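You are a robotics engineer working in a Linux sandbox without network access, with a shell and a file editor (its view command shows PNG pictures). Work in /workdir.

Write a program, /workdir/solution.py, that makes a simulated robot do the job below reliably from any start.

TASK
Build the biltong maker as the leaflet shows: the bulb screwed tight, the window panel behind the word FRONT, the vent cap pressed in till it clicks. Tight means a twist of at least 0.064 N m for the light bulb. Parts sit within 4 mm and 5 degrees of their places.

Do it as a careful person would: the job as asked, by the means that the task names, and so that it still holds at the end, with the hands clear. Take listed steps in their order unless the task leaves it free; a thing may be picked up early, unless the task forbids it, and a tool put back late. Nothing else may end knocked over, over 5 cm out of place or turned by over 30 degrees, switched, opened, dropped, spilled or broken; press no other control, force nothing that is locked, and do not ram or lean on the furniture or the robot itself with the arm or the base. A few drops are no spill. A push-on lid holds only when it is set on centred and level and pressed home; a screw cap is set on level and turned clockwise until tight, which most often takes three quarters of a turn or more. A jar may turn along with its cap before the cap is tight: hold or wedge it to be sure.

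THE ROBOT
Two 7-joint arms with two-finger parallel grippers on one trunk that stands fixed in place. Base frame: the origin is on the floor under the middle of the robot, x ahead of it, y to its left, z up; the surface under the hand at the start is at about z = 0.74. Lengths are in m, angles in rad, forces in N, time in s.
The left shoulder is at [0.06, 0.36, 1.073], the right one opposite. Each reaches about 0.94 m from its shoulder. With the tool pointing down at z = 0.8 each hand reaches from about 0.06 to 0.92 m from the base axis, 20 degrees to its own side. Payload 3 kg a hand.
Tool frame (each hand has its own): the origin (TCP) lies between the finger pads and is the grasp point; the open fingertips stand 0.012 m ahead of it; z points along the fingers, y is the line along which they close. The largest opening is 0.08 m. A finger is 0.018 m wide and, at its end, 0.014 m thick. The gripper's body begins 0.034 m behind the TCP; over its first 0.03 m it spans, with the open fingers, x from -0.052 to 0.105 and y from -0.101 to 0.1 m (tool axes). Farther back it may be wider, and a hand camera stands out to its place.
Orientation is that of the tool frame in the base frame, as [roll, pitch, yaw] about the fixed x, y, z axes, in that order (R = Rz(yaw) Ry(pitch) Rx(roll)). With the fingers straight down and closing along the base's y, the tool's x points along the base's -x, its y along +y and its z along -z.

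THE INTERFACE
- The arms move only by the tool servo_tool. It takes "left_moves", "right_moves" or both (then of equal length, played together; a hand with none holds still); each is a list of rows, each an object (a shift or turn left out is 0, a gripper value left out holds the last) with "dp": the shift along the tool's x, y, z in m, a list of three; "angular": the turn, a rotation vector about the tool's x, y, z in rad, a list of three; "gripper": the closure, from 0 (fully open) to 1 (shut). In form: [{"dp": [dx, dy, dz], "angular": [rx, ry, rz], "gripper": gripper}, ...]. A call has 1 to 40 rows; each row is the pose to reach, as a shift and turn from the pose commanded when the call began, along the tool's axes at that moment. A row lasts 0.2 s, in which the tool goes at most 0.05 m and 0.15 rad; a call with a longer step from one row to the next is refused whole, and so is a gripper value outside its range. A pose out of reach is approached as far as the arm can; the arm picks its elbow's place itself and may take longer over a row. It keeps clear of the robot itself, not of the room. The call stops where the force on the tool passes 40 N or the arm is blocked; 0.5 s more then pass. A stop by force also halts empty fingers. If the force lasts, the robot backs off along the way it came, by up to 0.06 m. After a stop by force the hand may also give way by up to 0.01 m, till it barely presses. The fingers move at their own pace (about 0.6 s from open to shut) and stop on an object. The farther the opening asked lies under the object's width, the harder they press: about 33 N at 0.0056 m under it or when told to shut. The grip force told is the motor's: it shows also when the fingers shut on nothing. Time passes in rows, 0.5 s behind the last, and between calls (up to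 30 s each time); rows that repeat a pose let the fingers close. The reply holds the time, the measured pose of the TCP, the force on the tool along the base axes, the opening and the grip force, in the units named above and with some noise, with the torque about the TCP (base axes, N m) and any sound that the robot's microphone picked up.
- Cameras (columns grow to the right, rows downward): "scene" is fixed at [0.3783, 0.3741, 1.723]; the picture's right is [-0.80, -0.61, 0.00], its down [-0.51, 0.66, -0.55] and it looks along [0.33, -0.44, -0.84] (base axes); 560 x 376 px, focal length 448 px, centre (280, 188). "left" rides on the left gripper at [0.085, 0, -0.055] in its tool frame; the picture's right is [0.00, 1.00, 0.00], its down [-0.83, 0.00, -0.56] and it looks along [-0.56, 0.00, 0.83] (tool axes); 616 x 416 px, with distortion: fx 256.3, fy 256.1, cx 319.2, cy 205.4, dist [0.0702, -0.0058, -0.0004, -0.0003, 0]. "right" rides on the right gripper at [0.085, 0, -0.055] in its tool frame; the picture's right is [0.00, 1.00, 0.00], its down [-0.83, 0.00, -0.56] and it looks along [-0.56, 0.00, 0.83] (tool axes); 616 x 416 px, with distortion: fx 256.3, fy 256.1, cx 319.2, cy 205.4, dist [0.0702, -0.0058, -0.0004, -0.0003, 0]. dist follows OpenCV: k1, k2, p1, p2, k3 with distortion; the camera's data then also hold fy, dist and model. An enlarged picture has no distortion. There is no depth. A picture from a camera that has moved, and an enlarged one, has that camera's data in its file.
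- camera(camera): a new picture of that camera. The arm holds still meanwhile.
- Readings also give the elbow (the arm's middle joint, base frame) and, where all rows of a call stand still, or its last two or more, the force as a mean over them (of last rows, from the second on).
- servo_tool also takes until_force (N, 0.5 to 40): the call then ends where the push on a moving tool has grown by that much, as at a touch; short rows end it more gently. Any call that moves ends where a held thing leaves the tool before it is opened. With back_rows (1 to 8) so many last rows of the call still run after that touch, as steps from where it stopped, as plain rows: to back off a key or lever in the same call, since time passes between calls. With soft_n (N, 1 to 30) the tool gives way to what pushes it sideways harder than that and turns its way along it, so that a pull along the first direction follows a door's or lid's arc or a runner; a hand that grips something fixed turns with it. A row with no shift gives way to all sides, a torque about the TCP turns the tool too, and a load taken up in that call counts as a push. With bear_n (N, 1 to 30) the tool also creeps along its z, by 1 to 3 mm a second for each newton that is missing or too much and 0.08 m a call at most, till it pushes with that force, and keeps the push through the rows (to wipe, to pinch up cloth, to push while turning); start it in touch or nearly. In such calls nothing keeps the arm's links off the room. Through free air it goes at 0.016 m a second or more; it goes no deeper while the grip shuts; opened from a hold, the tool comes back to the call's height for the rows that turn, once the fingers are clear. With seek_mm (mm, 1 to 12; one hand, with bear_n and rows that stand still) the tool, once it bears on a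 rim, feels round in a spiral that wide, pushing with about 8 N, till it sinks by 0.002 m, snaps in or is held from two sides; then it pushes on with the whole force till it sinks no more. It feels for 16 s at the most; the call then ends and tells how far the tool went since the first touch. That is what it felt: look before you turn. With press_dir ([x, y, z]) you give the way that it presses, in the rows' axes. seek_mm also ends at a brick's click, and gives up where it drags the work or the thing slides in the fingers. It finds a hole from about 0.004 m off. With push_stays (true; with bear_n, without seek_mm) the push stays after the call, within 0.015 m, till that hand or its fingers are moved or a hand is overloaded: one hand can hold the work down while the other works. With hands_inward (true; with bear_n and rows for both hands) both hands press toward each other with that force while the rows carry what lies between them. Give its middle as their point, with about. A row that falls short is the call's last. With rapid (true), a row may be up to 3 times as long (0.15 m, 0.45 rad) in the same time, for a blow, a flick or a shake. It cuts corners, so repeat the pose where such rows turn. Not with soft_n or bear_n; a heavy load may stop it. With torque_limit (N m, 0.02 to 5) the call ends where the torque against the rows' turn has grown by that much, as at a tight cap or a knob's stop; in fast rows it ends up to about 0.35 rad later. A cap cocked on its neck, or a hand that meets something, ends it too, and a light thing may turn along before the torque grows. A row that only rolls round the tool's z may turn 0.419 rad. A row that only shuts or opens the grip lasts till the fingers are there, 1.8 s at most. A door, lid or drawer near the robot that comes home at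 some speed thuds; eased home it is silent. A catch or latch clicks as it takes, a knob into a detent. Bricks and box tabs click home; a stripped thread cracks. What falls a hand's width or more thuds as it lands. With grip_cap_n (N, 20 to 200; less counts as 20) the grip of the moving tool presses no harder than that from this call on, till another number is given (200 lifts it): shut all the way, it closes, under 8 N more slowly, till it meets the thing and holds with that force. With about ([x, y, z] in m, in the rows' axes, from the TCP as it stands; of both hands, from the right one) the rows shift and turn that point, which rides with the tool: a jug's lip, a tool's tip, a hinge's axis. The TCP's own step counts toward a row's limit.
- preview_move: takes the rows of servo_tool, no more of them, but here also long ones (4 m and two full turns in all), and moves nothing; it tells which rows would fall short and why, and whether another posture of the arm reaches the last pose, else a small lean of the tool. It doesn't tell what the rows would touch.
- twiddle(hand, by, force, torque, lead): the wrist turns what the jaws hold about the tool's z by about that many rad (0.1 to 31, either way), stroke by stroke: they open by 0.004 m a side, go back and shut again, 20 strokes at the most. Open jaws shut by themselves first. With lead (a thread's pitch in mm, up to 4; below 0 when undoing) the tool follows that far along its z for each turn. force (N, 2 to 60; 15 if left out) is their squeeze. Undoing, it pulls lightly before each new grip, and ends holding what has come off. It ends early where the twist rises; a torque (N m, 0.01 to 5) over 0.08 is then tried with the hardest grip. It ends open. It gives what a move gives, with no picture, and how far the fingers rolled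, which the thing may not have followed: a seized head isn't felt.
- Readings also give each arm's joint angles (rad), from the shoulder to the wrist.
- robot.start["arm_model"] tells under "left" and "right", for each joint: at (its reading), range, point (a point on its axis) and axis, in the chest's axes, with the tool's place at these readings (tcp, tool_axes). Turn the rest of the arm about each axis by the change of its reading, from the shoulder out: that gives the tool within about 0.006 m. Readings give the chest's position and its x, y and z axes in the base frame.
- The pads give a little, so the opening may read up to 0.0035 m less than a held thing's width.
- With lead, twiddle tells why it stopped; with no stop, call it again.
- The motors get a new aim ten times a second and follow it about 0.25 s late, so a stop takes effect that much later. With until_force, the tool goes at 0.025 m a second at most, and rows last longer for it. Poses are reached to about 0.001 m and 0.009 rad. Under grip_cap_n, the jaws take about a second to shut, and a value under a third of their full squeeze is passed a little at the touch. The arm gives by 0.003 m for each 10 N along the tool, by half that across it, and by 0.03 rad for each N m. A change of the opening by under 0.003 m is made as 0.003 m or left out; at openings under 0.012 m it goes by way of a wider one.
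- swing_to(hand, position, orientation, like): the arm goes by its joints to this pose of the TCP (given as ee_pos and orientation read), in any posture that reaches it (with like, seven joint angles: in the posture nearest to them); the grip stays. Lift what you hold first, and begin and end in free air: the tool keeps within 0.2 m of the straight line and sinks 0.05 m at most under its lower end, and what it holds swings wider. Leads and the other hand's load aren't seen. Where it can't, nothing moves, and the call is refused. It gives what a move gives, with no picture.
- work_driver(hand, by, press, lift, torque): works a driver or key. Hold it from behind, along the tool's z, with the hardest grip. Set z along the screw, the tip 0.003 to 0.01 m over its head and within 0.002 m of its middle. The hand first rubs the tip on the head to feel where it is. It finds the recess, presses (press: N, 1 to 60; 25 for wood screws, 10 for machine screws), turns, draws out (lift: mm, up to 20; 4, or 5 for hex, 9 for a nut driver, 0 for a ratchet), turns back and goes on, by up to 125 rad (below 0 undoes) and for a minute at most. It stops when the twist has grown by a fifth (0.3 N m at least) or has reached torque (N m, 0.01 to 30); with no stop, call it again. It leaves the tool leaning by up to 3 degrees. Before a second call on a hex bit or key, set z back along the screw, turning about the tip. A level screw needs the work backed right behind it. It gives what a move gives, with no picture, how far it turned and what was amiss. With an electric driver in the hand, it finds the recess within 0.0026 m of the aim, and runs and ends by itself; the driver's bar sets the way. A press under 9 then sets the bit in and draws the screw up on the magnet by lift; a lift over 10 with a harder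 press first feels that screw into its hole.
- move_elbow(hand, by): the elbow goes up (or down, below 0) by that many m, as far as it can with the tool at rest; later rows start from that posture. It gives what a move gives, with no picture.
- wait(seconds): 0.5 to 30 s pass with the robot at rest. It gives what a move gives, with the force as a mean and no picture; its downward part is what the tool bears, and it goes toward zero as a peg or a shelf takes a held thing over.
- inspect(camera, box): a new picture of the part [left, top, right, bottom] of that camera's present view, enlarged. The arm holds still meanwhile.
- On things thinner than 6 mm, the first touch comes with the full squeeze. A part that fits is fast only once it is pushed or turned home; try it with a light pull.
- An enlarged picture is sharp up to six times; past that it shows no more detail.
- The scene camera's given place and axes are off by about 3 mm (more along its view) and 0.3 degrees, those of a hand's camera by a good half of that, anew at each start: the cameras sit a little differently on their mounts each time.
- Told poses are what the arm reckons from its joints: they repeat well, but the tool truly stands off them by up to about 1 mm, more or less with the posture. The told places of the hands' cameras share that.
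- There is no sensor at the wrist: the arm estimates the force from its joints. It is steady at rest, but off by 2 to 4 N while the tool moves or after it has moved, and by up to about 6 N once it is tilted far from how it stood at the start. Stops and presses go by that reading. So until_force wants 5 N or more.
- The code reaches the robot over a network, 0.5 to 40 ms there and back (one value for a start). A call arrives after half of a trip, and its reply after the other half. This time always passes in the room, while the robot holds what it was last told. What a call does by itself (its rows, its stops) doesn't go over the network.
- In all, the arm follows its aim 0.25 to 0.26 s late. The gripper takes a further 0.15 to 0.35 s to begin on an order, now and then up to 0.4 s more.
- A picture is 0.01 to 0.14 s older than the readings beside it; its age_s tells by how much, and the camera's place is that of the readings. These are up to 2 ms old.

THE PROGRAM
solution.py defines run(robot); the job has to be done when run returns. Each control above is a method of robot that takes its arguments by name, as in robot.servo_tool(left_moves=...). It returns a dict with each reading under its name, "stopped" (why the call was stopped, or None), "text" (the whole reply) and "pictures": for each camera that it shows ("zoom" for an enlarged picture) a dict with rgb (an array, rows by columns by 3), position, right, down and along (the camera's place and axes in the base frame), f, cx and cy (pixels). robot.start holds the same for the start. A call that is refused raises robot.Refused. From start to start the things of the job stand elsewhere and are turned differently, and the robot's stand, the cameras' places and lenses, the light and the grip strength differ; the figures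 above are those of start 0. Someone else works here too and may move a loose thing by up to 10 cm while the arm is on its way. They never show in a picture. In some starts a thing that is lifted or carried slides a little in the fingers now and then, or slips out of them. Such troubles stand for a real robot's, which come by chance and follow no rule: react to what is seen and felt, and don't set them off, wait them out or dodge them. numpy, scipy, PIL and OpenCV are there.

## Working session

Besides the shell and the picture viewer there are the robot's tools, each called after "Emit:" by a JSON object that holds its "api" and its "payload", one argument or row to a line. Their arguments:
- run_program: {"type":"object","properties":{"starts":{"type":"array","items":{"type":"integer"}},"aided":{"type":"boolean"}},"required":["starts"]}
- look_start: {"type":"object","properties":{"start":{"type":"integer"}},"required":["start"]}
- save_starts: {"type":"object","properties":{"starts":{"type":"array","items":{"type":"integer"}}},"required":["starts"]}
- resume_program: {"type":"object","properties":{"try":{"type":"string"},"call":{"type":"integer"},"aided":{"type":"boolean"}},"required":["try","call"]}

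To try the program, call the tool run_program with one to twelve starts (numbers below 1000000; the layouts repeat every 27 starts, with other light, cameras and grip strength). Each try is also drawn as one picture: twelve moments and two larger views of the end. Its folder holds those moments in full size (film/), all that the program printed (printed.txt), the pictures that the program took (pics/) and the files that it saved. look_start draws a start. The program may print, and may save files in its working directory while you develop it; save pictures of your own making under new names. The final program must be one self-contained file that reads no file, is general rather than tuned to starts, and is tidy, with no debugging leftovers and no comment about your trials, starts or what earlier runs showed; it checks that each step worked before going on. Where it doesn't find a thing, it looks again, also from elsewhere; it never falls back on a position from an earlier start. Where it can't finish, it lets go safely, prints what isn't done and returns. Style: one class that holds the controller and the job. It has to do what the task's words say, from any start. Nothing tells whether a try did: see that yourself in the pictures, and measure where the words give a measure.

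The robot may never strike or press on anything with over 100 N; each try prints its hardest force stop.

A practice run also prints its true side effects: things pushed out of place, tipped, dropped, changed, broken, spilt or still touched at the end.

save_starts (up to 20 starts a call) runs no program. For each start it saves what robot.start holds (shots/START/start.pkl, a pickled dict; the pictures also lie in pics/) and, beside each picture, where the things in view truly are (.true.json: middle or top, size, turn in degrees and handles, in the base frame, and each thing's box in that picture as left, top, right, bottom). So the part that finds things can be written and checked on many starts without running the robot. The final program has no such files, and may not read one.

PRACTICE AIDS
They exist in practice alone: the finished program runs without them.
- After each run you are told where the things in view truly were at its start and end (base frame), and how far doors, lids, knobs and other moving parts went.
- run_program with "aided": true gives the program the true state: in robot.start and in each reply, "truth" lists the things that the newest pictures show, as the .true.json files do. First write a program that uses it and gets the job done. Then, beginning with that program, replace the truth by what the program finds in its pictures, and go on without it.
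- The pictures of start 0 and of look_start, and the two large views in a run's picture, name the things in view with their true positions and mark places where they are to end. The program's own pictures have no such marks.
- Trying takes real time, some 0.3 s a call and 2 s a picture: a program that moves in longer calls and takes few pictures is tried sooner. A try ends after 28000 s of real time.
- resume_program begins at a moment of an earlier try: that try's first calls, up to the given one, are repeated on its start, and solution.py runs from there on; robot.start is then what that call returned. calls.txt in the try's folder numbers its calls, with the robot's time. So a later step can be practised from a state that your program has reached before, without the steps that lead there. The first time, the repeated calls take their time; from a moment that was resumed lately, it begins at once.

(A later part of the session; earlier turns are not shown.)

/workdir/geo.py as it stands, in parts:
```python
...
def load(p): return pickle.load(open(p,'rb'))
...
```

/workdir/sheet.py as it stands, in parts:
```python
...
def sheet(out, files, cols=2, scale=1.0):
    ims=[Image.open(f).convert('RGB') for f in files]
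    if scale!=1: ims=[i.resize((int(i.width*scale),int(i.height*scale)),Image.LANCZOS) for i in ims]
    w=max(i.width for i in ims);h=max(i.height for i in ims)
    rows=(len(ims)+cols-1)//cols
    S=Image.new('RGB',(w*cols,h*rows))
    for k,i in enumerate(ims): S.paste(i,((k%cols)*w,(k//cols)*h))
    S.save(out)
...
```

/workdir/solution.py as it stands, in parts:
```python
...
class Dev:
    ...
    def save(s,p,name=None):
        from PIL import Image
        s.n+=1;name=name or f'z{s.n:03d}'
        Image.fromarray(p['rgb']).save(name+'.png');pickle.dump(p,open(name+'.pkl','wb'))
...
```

View /workdir/w/a.png

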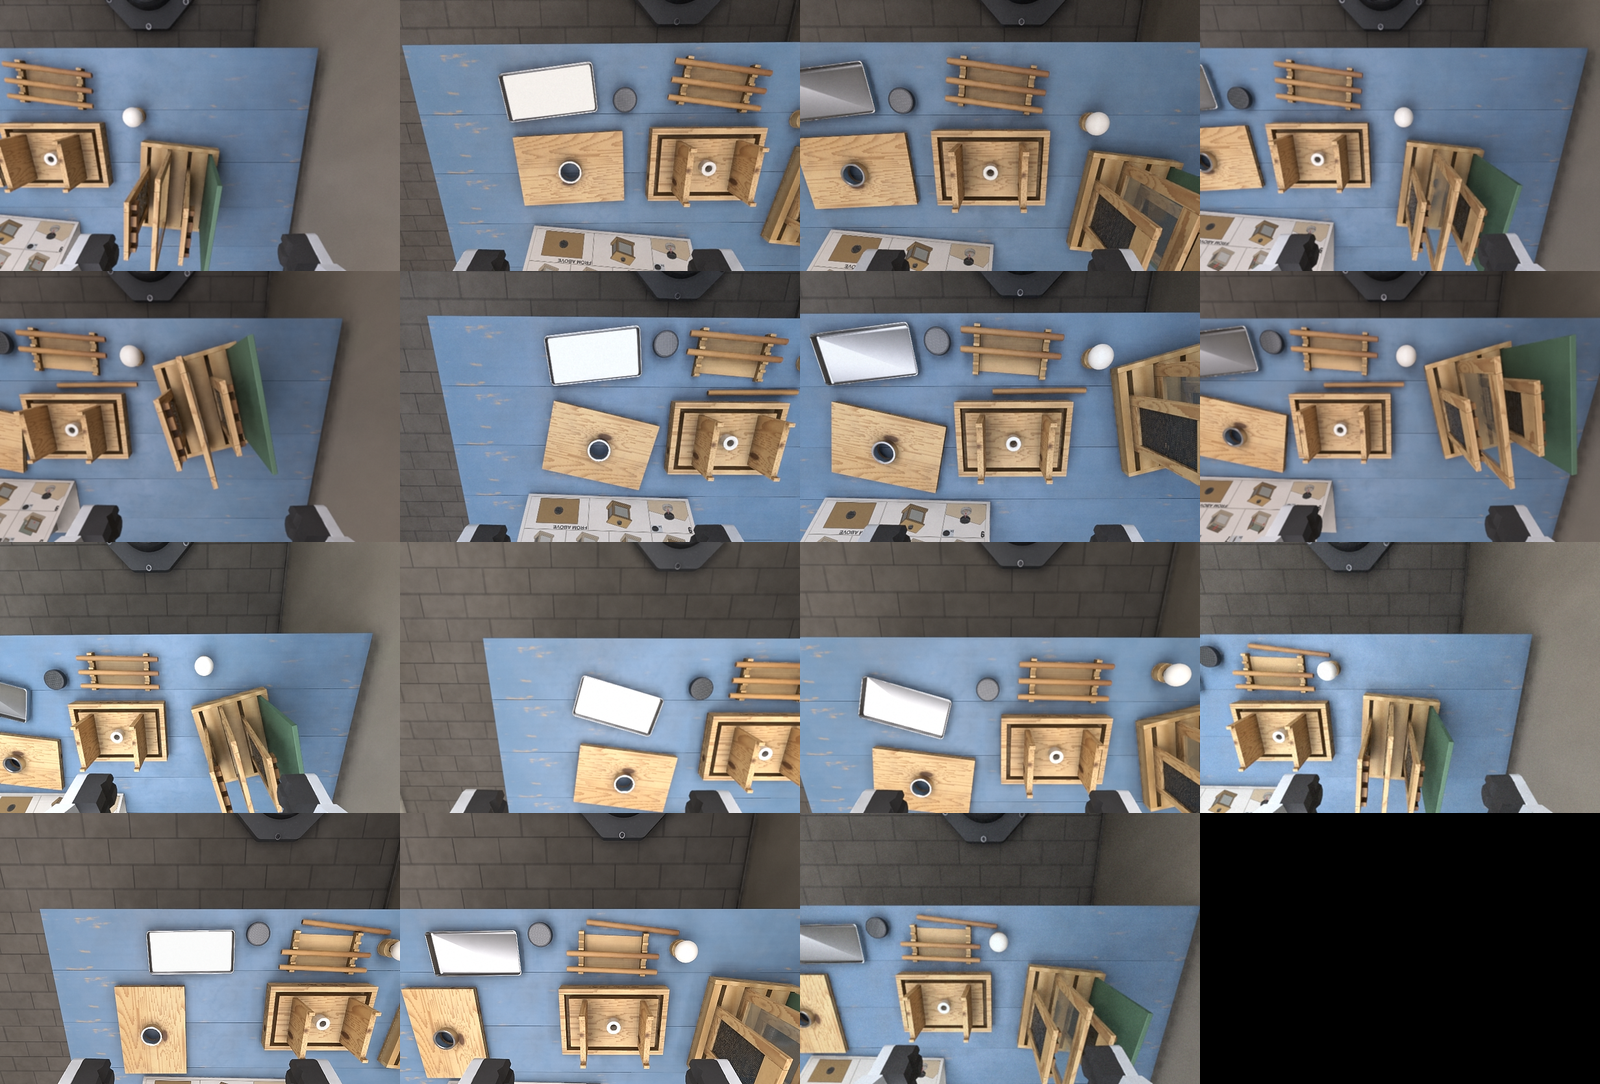

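```bash
cd /workdir && ls -la . src w runs && cat src/00_head.py
```

```text
.:
total 80
drwxr-xr-x  8 agent agent 4096 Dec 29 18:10 .
drwxr-xr-x 22 root  root  4096 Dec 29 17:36 ..
-rw-r--r--  1 agent agent 3206 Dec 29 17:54 devlib.py
-rw-r--r--  1 agent agent 1611 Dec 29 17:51 e1.py
-rw-r--r--  1 agent agent 1816 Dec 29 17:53 e2.py
-rw-r--r--  1 agent agent 1595 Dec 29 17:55 e3.py
-rw-r--r--  1 agent agent 2436 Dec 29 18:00 e4.py
-rw-r--r--  1 agent agent 1161 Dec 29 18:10 e5.py
-rw-r--r--  1 agent agent  762 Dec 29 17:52 geo.py
-rwxr-xr-x  1 agent agent  128 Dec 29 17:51 mk.sh
drwxr-xr-x  2 agent agent 4096 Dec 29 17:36 pics
drwxr-xr-x 14 agent agent 4096 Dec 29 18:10 runs
-rw-r--r--  1 agent agent  543 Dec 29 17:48 sheet.py
drwxr-xr-x 29 agent agent 4096 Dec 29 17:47 shots
-rw-r--r--  1 agent agent 4367 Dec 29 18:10 solution.py
drwxr-xr-x  2 agent agent 4096 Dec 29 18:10 src
drwxr-xr-x  3 agent agent 4096 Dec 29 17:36 start0
drwxr-xr-x  2 agent agent 4096 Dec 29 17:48 w

runs:
total 56
drwxr-xr-x 14 agent agent 4096 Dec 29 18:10 .
drwxr-xr-x  8 agent agent 4096 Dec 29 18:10 ..
drwxr-xr-x  3 agent agent 4096 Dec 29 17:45 002_start1
drwxr-xr-x  4 agent agent 4096 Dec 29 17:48 004_start0
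drwxr-xr-x  4 agent agent 4096 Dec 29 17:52 005_start0
drwxr-xr-x  4 agent agent 4096 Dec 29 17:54 006_start0
drwxr-xr-x  4 agent agent 4096 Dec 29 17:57 007_start0
drwxr-xr-x  4 agent agent 4096 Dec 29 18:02 008_start0
drwxr-xr-x  4 agent agent 4096 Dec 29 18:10 009_start27
drwxr-xr-x  4 agent agent 4096 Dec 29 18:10 009_start28
drwxr-xr-x  4 agent agent 4096 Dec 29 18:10 009_start31
drwxr-xr-x  4 agent agent 4096 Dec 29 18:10 009_start33
drwxr-xr-x  4 agent agent 4096 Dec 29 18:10 009_start34
drwxr-xr-x  4 agent agent 4096 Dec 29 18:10 009_start36

src:
total 12
drwxr-xr-x 2 agent agent 4096 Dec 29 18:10 .
drwxr-xr-x 8 agent agent 4096 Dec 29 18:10 ..
-rw-r--r-- 1 agent agent 3974 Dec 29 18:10 00_head.py

w:
total 4244
drwxr-xr-x 2 agent agent    4096 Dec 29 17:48 .
drwxr-xr-x 8 agent agent    4096 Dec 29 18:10 ..
-rw-r--r-- 1 agent agent 2216614 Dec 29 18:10 a.png
-rw-r--r-- 1 agent agent 2117024 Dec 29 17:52 b.png
"""Builds the biltong maker: bulb, drip pan, four panels, three rods, lid and vent cap.

Parts are found by matching their shapes to pictures from the hand cameras. While one hand
holds a part over its place, the other looks at both, and the offset seen is taken out.
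Lengths are in metres and angles in degrees unless a name says otherwise.
"""
from itertools import product
from types import SimpleNamespace

import cv2
import numpy as np
from scipy.spatial.transform import Rotation

HANDS = ("left", "right")
OTHER = {"left": "right", "right": "left"}
SIDE = {"left": 1, "right": -1}

# The robot.
UPPER_ARM, FOREARM, WRIST_OFFSET, WRIST_TO_TCP = 0.3266, 0.3928, 0.088, 0.207
FOREARM_BEND = np.arctan2(0.0825, 0.384)
ROLL_INWARD, ROLL_OUTWARD = 209.0, 119.0
OPEN = 0.08
DOWN = np.diag([-1.0, 1.0, -1.0, 1.0])

# The kit.
TABLE = 0.74
BASE_TOP, GROOVE_FLOOR, UPRIGHT_TOP, PEG_TOP, SOCKET_TOP = 0.036, 0.008, 0.118, 0.128, 0.058
GROOVE_X, GROOVE_Y = 0.06775, 0.10775
PANEL_HEIGHT, PANEL_HALF, WIDE_HALF, GAUZE_HALF = 0.235, 0.0045, 0.1115, 0.062
LEDGE_OUT, NOTCH_FLOOR, TOOTH_TOP, NOTCH_PITCH = 0.0155, 0.213, 0.223, 0.035
SLOT_PITCH = 0.0515
ROD_RADIUS, ROD_HALF = 0.006, 0.1015
LID_RIM, LID_TOP, COLLAR_TOP, COLLAR_RADIUS = 0.009, 0.018, 0.036, 0.027
CAP_SPIGOT, CAP_TOP, CAP_RADIUS = 0.010, 0.024, 0.026
BULB_CENTRE, BULB_RADIUS = 0.0495, 0.0225
PAN_TOP = 0.018
BOX_TOP = GROOVE_FLOOR + PANEL_HEIGHT


def shift(x=0.0, y=0.0, z=0.0):
    pose = np.eye(4)
    pose[:3, 3] = x, y, z
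    return pose


def turn(axis, degrees):
    pose = np.eye(4)
    pose[:3, :3] = Rotation.from_euler(axis, degrees, degrees=True).as_matrix()
    return pose


def about(point, motion):
    """The motion, made about the given point instead of the origin."""
    return shift(*point) @ motion @ shift(*-np.asarray(point))


def twist(vector):
    """The pose of six numbers: a shift and a rotation vector in radians."""
    pose = shift(*vector[:3])
    pose[:3, :3] = Rotation.from_rotvec(vector[3:]).as_matrix()
    return pose


def untwist(pose):
    return np.r_[pose[:3, 3], Rotation.from_matrix(pose[:3, :3]).as_rotvec()]


def inverse(pose):
    return np.linalg.inv(pose)


def apply(pose, points):
    return np.asarray(points, float) @ pose[:3, :3].T + pose[:3, 3]


def unit(vectors):
    return vectors / np.maximum(np.linalg.norm(vectors, axis=-1, keepdims=True), 1e-12)


def dot(a, b):
    return np.sum(a * b, axis=-1)


def wrap(degrees, period=360.0):
    return (degrees + period / 2) % period - period / 2


def heading(pose):
    return np.degrees(np.arctan2(pose[1, 0], pose[0, 0]))


def tool(position, yaw=0.0, tilt=0.0, roll=0.0):
    """A tool pose: fingers down, then tilted toward the heading yaw, the camera trailing."""
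    return shift(*position) @ turn("z", yaw) @ turn("x", roll) @ turn("y", -tilt) @ DOWN


def box(x, y, z):
    """A box as its lowest and highest corner; a single number stands for a range about zero."""
    return np.array([(-a, a) if np.isscalar(a) else sorted(a) for a in (x, y, z)], float).T


def box_edges(corners):
    low, high = corners
    edges = []
    for axis in range(3):
        for pick in product((low, high), repeat=2):
            ends = np.array([low, high])
            for other, corner in zip(((axis + 1) % 3, (axis + 2) % 3), pick):
                ends[:, other] = corner[other]
            if high[axis] > low[axis] and not any(np.array_equal(ends, e) for e in edges):
                edges.append(ends)
    return edges


def box_skin(corners, step):
    """Points on the surface of a box, about step apart."""
    axes = [np.linspace(a, b, int(np.ceil((b - a) / step)) + 1) for a, b in corners.T]
    grid = np.stack(np.meshgrid(*axes), -1).reshape(-1, 3)
    return grid[((grid == corners[0]) | (grid == corners[1])).any(1)]


def disc_boxes(radius, z):
    """Boxes that fill most of an upright cylinder."""
    return [box(radius * np.cos(a), radius * np.sin(a), z) for a in np.radians([20, 45, 70])]
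```

```bash
cd /workdir && cat devlib.py geo.py sheet.py mk.sh && cat solution.py | tail -60
```

```text
import numpy as np, pickle, os
from scipy.spatial.transform import Rotation as Ro
def T_(p,R):
    T=np.eye(4);T[:3,:3]=R;T[:3,3]=p;return T
def rz(a): return Ro.from_euler('z',a).as_matrix()
def ry(a): return Ro.from_euler('y',a).as_matrix()
def rx(a): return Ro.from_euler('x',a).as_matrix()
DOWN=np.diag([-1.,1,-1])
D=np.radians
def ori(yaw=0,tilt=0,roll=0):
    "yaw about vertical (deg); tilt>0 points the fingers forward (away from the camera side)"
    return rz(D(yaw))@ry(-D(tilt))@rx(D(roll))@DOWN
class Dev:
    def __init__(s,robot):
        s.r=robot;s.last=robot.start;s.n=0
    def call(s,name,**k):
        r=getattr(s.r,name)(**k)
        if 'left_ee_pos' in r: s.last=r
        return r
    def pose(s,h):
        return T_(s.last[h+'_ee_pos'],Ro.from_euler('xyz',s.last[h+'_orientation']).as_matrix())
    def rows(s,h,T,v=0.04,w=0.13,grip=None,hold=0):
        A=s.pose(h);d=np.linalg.inv(A)@T
        rv=Ro.from_matrix(d[:3,:3]).as_rotvec()
        n=int(max(1,np.ceil(np.linalg.norm(d[:3,3])/v),np.ceil(np.linalg.norm(rv)/w)))
        rows=[{'dp':(d[:3,3]*k/n).tolist(),'angular':(rv*k/n).tolist()} for k in list(range(1,n+1))+[n]*hold]
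        if grip is not None:
            for r in rows: r['gripper']=grip
        return rows
    def go(s,h,p,R=None,v=0.04,w=0.13,grip=None,hold=0,quiet=False,**k):
        T=T_(p,s.pose(h)[:3,:3] if R is None else R)
        while True:
            rows=s.rows(h,T,v,w,grip,hold)
            r=s.call('servo_tool',**{h+'_moves':rows[:40]},**k)
            if len(rows)<=40 or r['stopped']: break
        e=np.linalg.inv(T)@s.pose(h)
        if not quiet: print('go',h,np.round(p,4),'err',np.round((s.pose(h)[:3,3]-T[:3,3])*1e3,1),np.round(np.degrees(Ro.from_matrix(e[:3,:3]).as_rotvec()),1),'F',r[h+'_contact_force'],'M',r[h+'_wrist_torque'],'w',r[h+'_width'],r['stopped'],s.extra(r))
        return r
    def extra(s,r):
        return [l for l in r['text'].split('\n') if not l.startswith(('t:','left_','right_','chest','left joints','right joints','stopped in'))]
    def grip(s,h,width,**k):
        r=s.call('servo_tool',**{h+'_moves':[{'gripper':float(np.clip(1-width/0.08,0,1))}]*1+[{}]*2},**k)
        print('grip',h,r[h+'_width'],r[h+'_finger_force'],r[h+'_contact_force'],s.extra(r))
        return r
    def look(s,h,target,dist,az,el):
        "camera looks at target, heading az (deg), pitched el below the level"
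        R=ori(az,56-el)
        along=R@np.array([-0.56,0,0.8285])
        cam=np.array(target)-dist*along
        return s.go(h,cam-R@np.array([0.085,0,-0.055]),R)
    def zoom(s,h,target,radius,name=None):
        c=s.r.camera(camera=h)['pictures'][h]
        d=np.array(target)-c['position'];z=d@c['along']
        u=c['cx']+c['f']*(d@c['right'])/z;v=c['cy']+c['f']*(d@c['down'])/z
        H,W=c['rgb'].shape[:2]
        a=c['f']*radius/z;b=a*H/W
        box=[max(0,u-a),max(0,v-b),min(W,u+a),min(H,v+b)]
        p=s.r.inspect(camera=h,box=[int(x) for x in box])['pictures']['zoom']
        s.save(p,name)
        return p
    def save(s,p,name=None):
        from PIL import Image
        s.n+=1;name=name or f'z{s.n:03d}'
        Image.fromarray(p['rgb']).save(name+'.png');pickle.dump(p,open(name+'.pkl','wb'))
import numpy as np,pickle,cv2
def load(p): return pickle.load(open(p,'rb'))
def ray(c,u,v):
    if 'dist' in c:
        K=np.array([[c['f'],0,c['cx']],[0,c['fy'],c['cy']],[0,0,1]])
        x,y=cv2.undistortPoints(np.array([[[u,v]]],float),K,np.array(c['dist']))[0,0]
    else: x,y=(u-c['cx'])/c['f'],(v-c['cy'])/c['f']
    d=np.array(c['right'])*x+np.array(c['down'])*y+np.array(c['along'])
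    return np.array(c['position']),d/np.linalg.norm(d)
def onz(c,u,v,z):
    o,d=ray(c,u,v);return o+d*(z-o[2])/d[2]
def onplane(c,u,v,p,n):
    o,d=ray(c,u,v);return o+d*((np.array(p)-o)@n)/(d@n)
def tri(*obs):
    A=np.zeros((3,3));b=np.zeros(3)
    for c,u,v in obs:
        o,d=ray(c,u,v);P=np.eye(3)-np.outer(d,d);A+=P;b+=P@o
    x=np.linalg.solve(A,b)
    return x
import sys
from PIL import Image
def sheet(out, files, cols=2, scale=1.0):
    ims=[Image.open(f).convert('RGB') for f in files]
    if scale!=1: ims=[i.resize((int(i.width*scale),int(i.height*scale)),Image.LANCZOS) for i in ims]
    w=max(i.width for i in ims);h=max(i.height for i in ims)
    rows=(len(ims)+cols-1)//cols
    S=Image.new('RGB',(w*cols,h*rows))
    for k,i in enumerate(ims): S.paste(i,((k%cols)*w,(k//cols)*h))
    S.save(out)
if __name__=='__main__':
    sheet(sys.argv[1],sys.argv[4:],int(sys.argv[2]),float(sys.argv[3]))
#!/bin/bash
# builds an experiment as solution.py: helper + the given script
cat /workdir/devlib.py "$1" > /workdir/solution.py
        rv=Ro.from_matrix(d[:3,:3]).as_rotvec()
        n=int(max(1,np.ceil(np.linalg.norm(d[:3,3])/v),np.ceil(np.linalg.norm(rv)/w)))
        rows=[{'dp':(d[:3,3]*k/n).tolist(),'angular':(rv*k/n).tolist()} for k in list(range(1,n+1))+[n]*hold]
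        if grip is not None:
            for r in rows: r['gripper']=grip
        return rows
    def go(s,h,p,R=None,v=0.04,w=0.13,grip=None,hold=0,quiet=False,**k):
        T=T_(p,s.pose(h)[:3,:3] if R is None else R)
        while True:
            rows=s.rows(h,T,v,w,grip,hold)
            r=s.call('servo_tool',**{h+'_moves':rows[:40]},**k)
            if len(rows)<=40 or r['stopped']: break
        e=np.linalg.inv(T)@s.pose(h)
        if not quiet: print('go',h,np.round(p,4),'err',np.round((s.pose(h)[:3,3]-T[:3,3])*1e3,1),np.round(np.degrees(Ro.from_matrix(e[:3,:3]).as_rotvec()),1),'F',r[h+'_contact_force'],'M',r[h+'_wrist_torque'],'w',r[h+'_width'],r['stopped'],s.extra(r))
        return r
    def extra(s,r):
        return [l for l in r['text'].split('\n') if not l.startswith(('t:','left_','right_','chest','left joints','right joints','stopped in'))]
    def grip(s,h,width,**k):
        r=s.call('servo_tool',**{h+'_moves':[{'gripper':float(np.clip(1-width/0.08,0,1))}]*1+[{}]*2},**k)
        print('grip',h,r[h+'_width'],r[h+'_finger_force'],r[h+'_contact_force'],s.extra(r))
        return r
    def look(s,h,target,dist,az,el):
        "camera looks at target, heading az (deg), pitched el below the level"
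        R=ori(az,56-el)
        along=R@np.array([-0.56,0,0.8285])
        cam=np.array(target)-dist*along
        return s.go(h,cam-R@np.array([0.085,0,-0.055]),R)
    def zoom(s,h,target,radius,name=None):
        c=s.r.camera(camera=h)['pictures'][h]
        d=np.array(target)-c['position'];z=d@c['along']
        u=c['cx']+c['f']*(d@c['right'])/z;v=c['cy']+c['f']*(d@c['down'])/z
        H,W=c['rgb'].shape[:2]
        a=c['f']*radius/z;b=a*H/W
        box=[max(0,u-a),max(0,v-b),min(W,u+a),min(H,v+b)]
        p=s.r.inspect(camera=h,box=[int(x) for x in box])['pictures']['zoom']
        s.save(p,name)
        return p
    def save(s,p,name=None):
        from PIL import Image
        s.n+=1;name=name or f'z{s.n:03d}'
        Image.fromarray(p['rgb']).save(name+'.png');pickle.dump(p,open(name+'.pkl','wb'))
def run(robot):
    d=Dev(robot);out={'pics':[], 'start':{k:v for k,v in robot.start.items() if k!='pictures'}};truth={}
    def shot(h,box):
        r=robot.inspect(camera=h,box=box);p=r['pictures']['zoom'];p['hand']=h;p['T']=d.pose(h);out['pics'].append(p)
        for t in r.get('truth',[]): truth[(t['name'],tuple(np.round(t['centre'],2)))]=t
    def both(L,R):
        a=d.rows('left',L);b=d.rows('right',R);n=max(len(a),len(b))
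        r=d.call('servo_tool',left_moves=a+[a[-1]]*(n-len(a)),right_moves=b+[b[-1]]*(n-len(b)))
        if r['stopped'] or d.extra(r): print(r['stopped'],d.extra(r))
    l=d.pose('left')[:3,3];r=d.pose('right')[:3,3]
    both(T_([max(l[0],0.55),min(l[1],0.3),1.18],ori(0)),T_([r[0],r[1],1.18],ori(0)))
    both(T_([0.62,0.25,1.24],ori(0,-15)),T_([0.62,-0.36,1.22],ori(0,-15)))
    shot('left',[70,0,570,300]);shot('right',[90,0,550,300])
    both(T_([0.55,0.30,1.2],ori(0)),T_([0.62,-0.10,1.2],ori(0,-15)))
    shot('right',[90,0,550,300])
    both(T_([0.62,0.08,1.24],ori(0,-15)),T_([0.55,-0.36,1.2],ori(0)))
    shot('left',[70,0,570,300])
    out['truth']=list(truth.values())
    pickle.dump(out,open('overview.pkl','wb'))
```

View /workdir/start0/pics/000_scene.png

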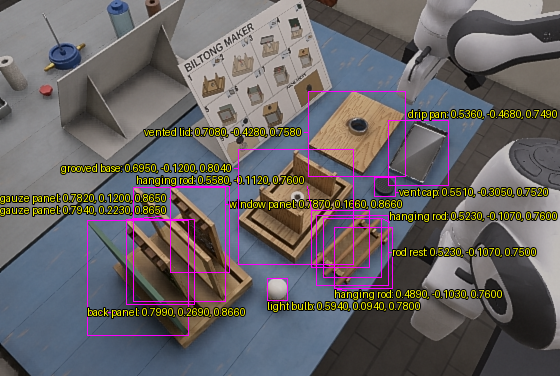

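```bash
cd /workdir && ls runs/005_start0 runs/006_start0 runs/008_start0 runs/004_start0 runs/007_start0 && python3 sheet.py w/a.png 3 0.8 runs/005_start0/base_top.png runs/005_start0/base_front.png runs/005_start0/base_c0.png runs/005_start0/base_sock*.png runs/005_start0/hold_*.png runs/005_start0/bulb.png; cat shots/0/pics/*scene*.true.json | head -c 2500
```

```text
runs/004_start0:
calls.txt
film
film.png
pics
printed.txt
solution.py

runs/005_start0:
base_c0.pkl
base_c0.png
base_c1.pkl
base_c1.png
base_c2.pkl
base_c2.png
base_c3.pkl
base_c3.png
base_f2.pkl
base_f2.png
base_f3.pkl
base_f3.png
base_front.pkl
base_front.png
base_side.pkl
base_side.png
base_side2.pkl
base_side2.png
base_side3.pkl
base_side3.png
base_sock.pkl
base_sock.png
base_sock2.pkl
base_sock2.png
base_top.pkl
base_top.png
base_up2.pkl
base_up2.png
bulb.pkl
bulb.png
calls.txt
film
film.png
hold_f2.pkl
hold_f2.png
hold_front.pkl
hold_front.png
hold_g1.pkl
hold_g1.png
hold_g2.pkl
hold_g2.png
hold_l.pkl
hold_l.png
hold_r.pkl
hold_r.png
pics
printed.txt
solution.py

runs/006_start0:
calls.txt
cap1.pkl
cap1.png
collar1.pkl
collar1.png
collar2.pkl
collar2.png
film
film.png
lid_under.pkl
lid_under.png
lid_under2.pkl
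lid_under2.png
lidpose.pkl
pics
printed.txt
solution.py

runs/007_start0:
calls.txt
film
film.png
pics
printed.txt
solution.py

runs/008_start0:
calls.txt
film
film.png
fingers.pkl
fingers.png
grip0.pkl
grip0.png
grip1.pkl
grip1.png
hand_back.pkl
hand_back.png
hand_side.pkl
hand_side.png
hand_under.pkl
hand_under.png
hp1.pkl
hp2.pkl
hp3.pkl
pics
printed.txt
solution.py
{"time_s": 0.0, "things": [{"name": "back panel", "centre": [0.799, 0.269, 0.866], "size": [0.223, 0.009, 0.235], "yaw": -7.0, "tilt": 2, "foot_top_z": [0.748, 0.983], "box": [87, 220, 188, 335]}, {"name": "window panel", "centre": [0.787, 0.166, 0.866], "size": [0.223, 0.009, 0.235], "yaw": -7.0, "tilt": 2, "foot_top_z": [0.748, 0.983], "box": [133, 187, 225, 301]}, {"name": "gauze panel", "centre": [0.794, 0.223, 0.865], "size": [0.124, 0.02, 0.235], "yaw": -7.0, "tilt": 2, "foot_top_z": [0.748, 0.983], "box": [126, 219, 194, 304]}, {"name": "gauze panel", "centre": [0.782, 0.12, 0.865], "size": [0.124, 0.02, 0.235], "yaw": -7.0, "tilt": 2, "foot_top_z": [0.748, 0.983], "box": [170, 186, 229, 272]}, {"name": "drip pan", "centre": [0.536, -0.468, 0.749], "size": [0.2, 0.1, 0.018], "yaw": -83.0, "tilt": 0, "foot_top_z": [0.74, 0.758], "box": [388, 120, 448, 185]}, {"name": "hanging rod", "centre": [0.489, -0.103, 0.76], "size": [0.203, 0.012, 0.012], "yaw": -97.0, "tilt": 7, "foot_top_z": [0.753, 0.767], "box": [334, 227, 392, 288]}, {"name": "hanging rod", "centre": [0.523, -0.107, 0.76], "size": [0.203, 0.012, 0.012], "yaw": -97.0, "tilt": 7, "foot_top_z": [0.753, 0.767], "box": [323, 218, 381, 277]}, {"name": "hanging rod", "centre": [0.558, -0.112, 0.76], "size": [0.203, 0.012, 0.012], "yaw": -97.0, "tilt": 7, "foot_top_z": [0.753, 0.767], "box": [311, 210, 369, 267]}, {"name": "vented lid", "centre":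 [0.708, -0.428, 0.758], "size": [0.25, 0.17, 0.036], "yaw": -87.0, "tilt": 0, "foot_top_z": [0.74, 0.776], "box": [308, 91, 405, 176]}, {"name": "light bulb", "centre": [0.594, 0.094, 0.78], "size": [0.045, 0.045, 0.072], "yaw": -79.0, "tilt": 0, "foot_top_z": [0.744, 0.816], "box": [267, 278, 287, 300]}, {"name": "vent cap", "centre": [0.551, -0.305, 0.752], "size": [0.052, 0.052, 0.024], "yaw": -87.0, "tilt": 0, "foot_top_z": [0.74, 0.764], "box": [374, 177, 395, 196]}, {"name": "grooved base", "centre": [0.695, -0.12, 0.804], "size": [0.25, 0.17, 0.128], "yaw": -90.0, "tilt": 0, "foot_top_z": [0.74, 0.868], "box": [238, 149, 353, 264]}, {"name": "rod rest", "centre": [0.523, -0.107, 0.75], "size": [0.152, 0.096, 0.02], "yaw": -97.0, "tilt": 0, "foot_top_z": [0.74, 0.76], "box": [316, 215, 388, 285]}]}
```

View /workdir/w/a.png

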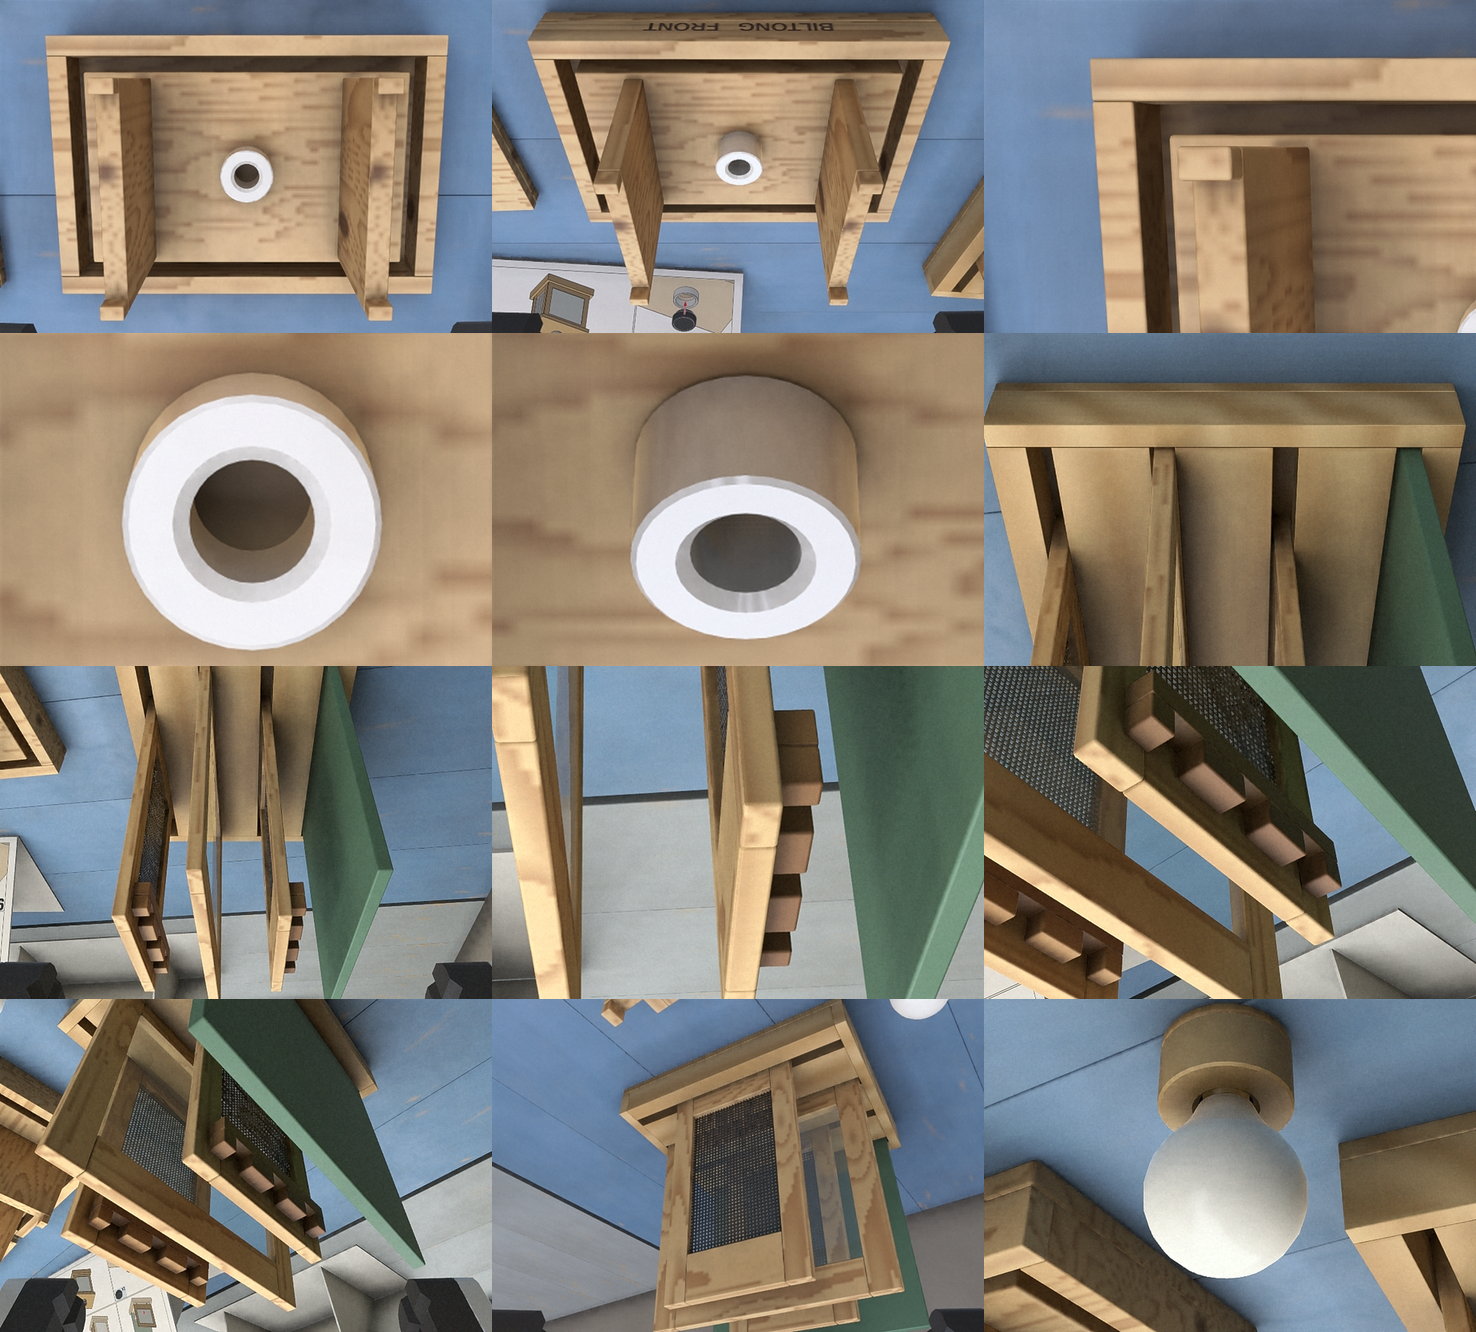

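```bash
cd /workdir && ls runs/004_start0/pics && python3 - <<'E'
import pickle,numpy as np
from PIL import Image
fs=[]
for s in (27,33,34):
    d=pickle.load(open(f'runs/009_start{s}/overview.pkl','rb'))
    for i,p in enumerate(d['pics']):
        Image.fromarray(p['rgb']).save(f'w/ov{s}_{i}.png'); fs.append(f'w/ov{s}_{i}.png')
        print(s,i,p['hand'],np.round(p['position'],3),round(p['f']),p['rgb'].shape,[k for k in p])
import sheet; sheet.sheet('w/a.png',fs,4,0.7)
E
cat runs/004_start0/solution.py | head -40
```

```text
000_left.json
000_left.png
000_right.json
000_right.png
000_scene.json
000_scene.png
001_zoom.json
001_zoom.png
002_zoom.json
002_zoom.png
003_zoom.json
003_zoom.png
004_zoom.json
004_zoom.png
005_zoom.json
005_zoom.png
006_zoom.json
006_zoom.png
007_zoom.json
007_zoom.png
008_zoom.json
008_zoom.png
009_zoom.json
009_zoom.png
010_zoom.json
010_zoom.png
011_zoom.json
011_zoom.png
012_zoom.json
012_zoom.png
013_zoom.json
013_zoom.png
014_zoom.json
014_zoom.png
015_zoom.json
015_zoom.png
016_zoom.json
016_zoom.png
017_zoom.json
017_zoom.png
018_zoom.json
018_zoom.png
019_zoom.json
019_zoom.png
27 0 left [0.551 0.25  1.314] 334 (417, 616, 3) ['position', 'right', 'down', 'along', 'f', 'cx', 'cy', 'age_s', 'rgb', 'hand', 'T']
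27 1 right [ 0.552 -0.361  1.295] 361 (417, 616, 3) ['position', 'right', 'down', 'along', 'f', 'cx', 'cy', 'age_s', 'rgb', 'hand', 'T']
27 2 right [ 0.552 -0.1    1.275] 361 (417, 616, 3) ['position', 'right', 'down', 'along', 'f', 'cx', 'cy', 'age_s', 'rgb', 'hand', 'T']
27 3 left [0.552 0.079 1.314] 334 (417, 616, 3) ['position', 'right', 'down', 'along', 'f', 'cx', 'cy', 'age_s', 'rgb', 'hand', 'T']
33 0 left [0.552 0.25  1.314] 334 (417, 616, 3) ['position', 'right', 'down', 'along', 'f', 'cx', 'cy', 'age_s', 'rgb', 'hand', 'T']
33 1 right [ 0.552 -0.36   1.296] 361 (417, 616, 3) ['position', 'right', 'down', 'along', 'f', 'cx', 'cy', 'age_s', 'rgb', 'hand', 'T']
33 2 right [ 0.551 -0.102  1.275] 361 (417, 616, 3) ['position', 'right', 'down', 'along', 'f', 'cx', 'cy', 'age_s', 'rgb', 'hand', 'T']
33 3 left [0.553 0.08  1.314] 334 (417, 616, 3) ['position', 'right', 'down', 'along', 'f', 'cx', 'cy', 'age_s', 'rgb', 'hand', 'T']
34 0 left [0.552 0.251 1.314] 334 (417, 616, 3) ['position', 'right', 'down', 'along', 'f', 'cx', 'cy', 'age_s', 'rgb', 'hand', 'T']
34 1 right [ 0.552 -0.361  1.296] 361 (417, 616, 3) ['position', 'right', 'down', 'along', 'f', 'cx', 'cy', 'age_s', 'rgb', 'hand', 'T']
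34 2 right [ 0.553 -0.101  1.275] 361 (417, 616, 3) ['position', 'right', 'down', 'along', 'f', 'cx', 'cy', 'age_s', 'rgb', 'hand', 'T']
34 3 left [0.553 0.08  1.315] 334 (417, 616, 3) ['position', 'right', 'down', 'along', 'f', 'cx', 'cy', 'age_s', 'rgb', 'hand', 'T']
import numpy as np
def run(robot):
    print([a for a in dir(robot) if not a.startswith('_')])
    for box in ([180,0,340,150],[180,30,260,110],[230,10,310,90],[210,70,290,150],[260,50,340,130],[230,140,360,270],[80,170,260,350],[300,200,400,300],[300,80,460,200],[250,265,305,315]):
        r=robot.inspect(camera='scene',box=box)
        print(r['text'][:200], {k:(v if k!='rgb' else v.shape) for k,v in r['pictures']['zoom'].items()})
    for box in ([210,255,340,345],[320,255,450,345],[200,330,330,416],[320,330,460,416],[380,130,610,280],[420,0,616,130],[180,130,360,250],[330,60,400,130],[120,10,330,140]):
        r=robot.inspect(camera='right',box=box)
        print({k:(v if k!='rgb' else v.shape) for k,v in r['pictures']['zoom'].items()})
```

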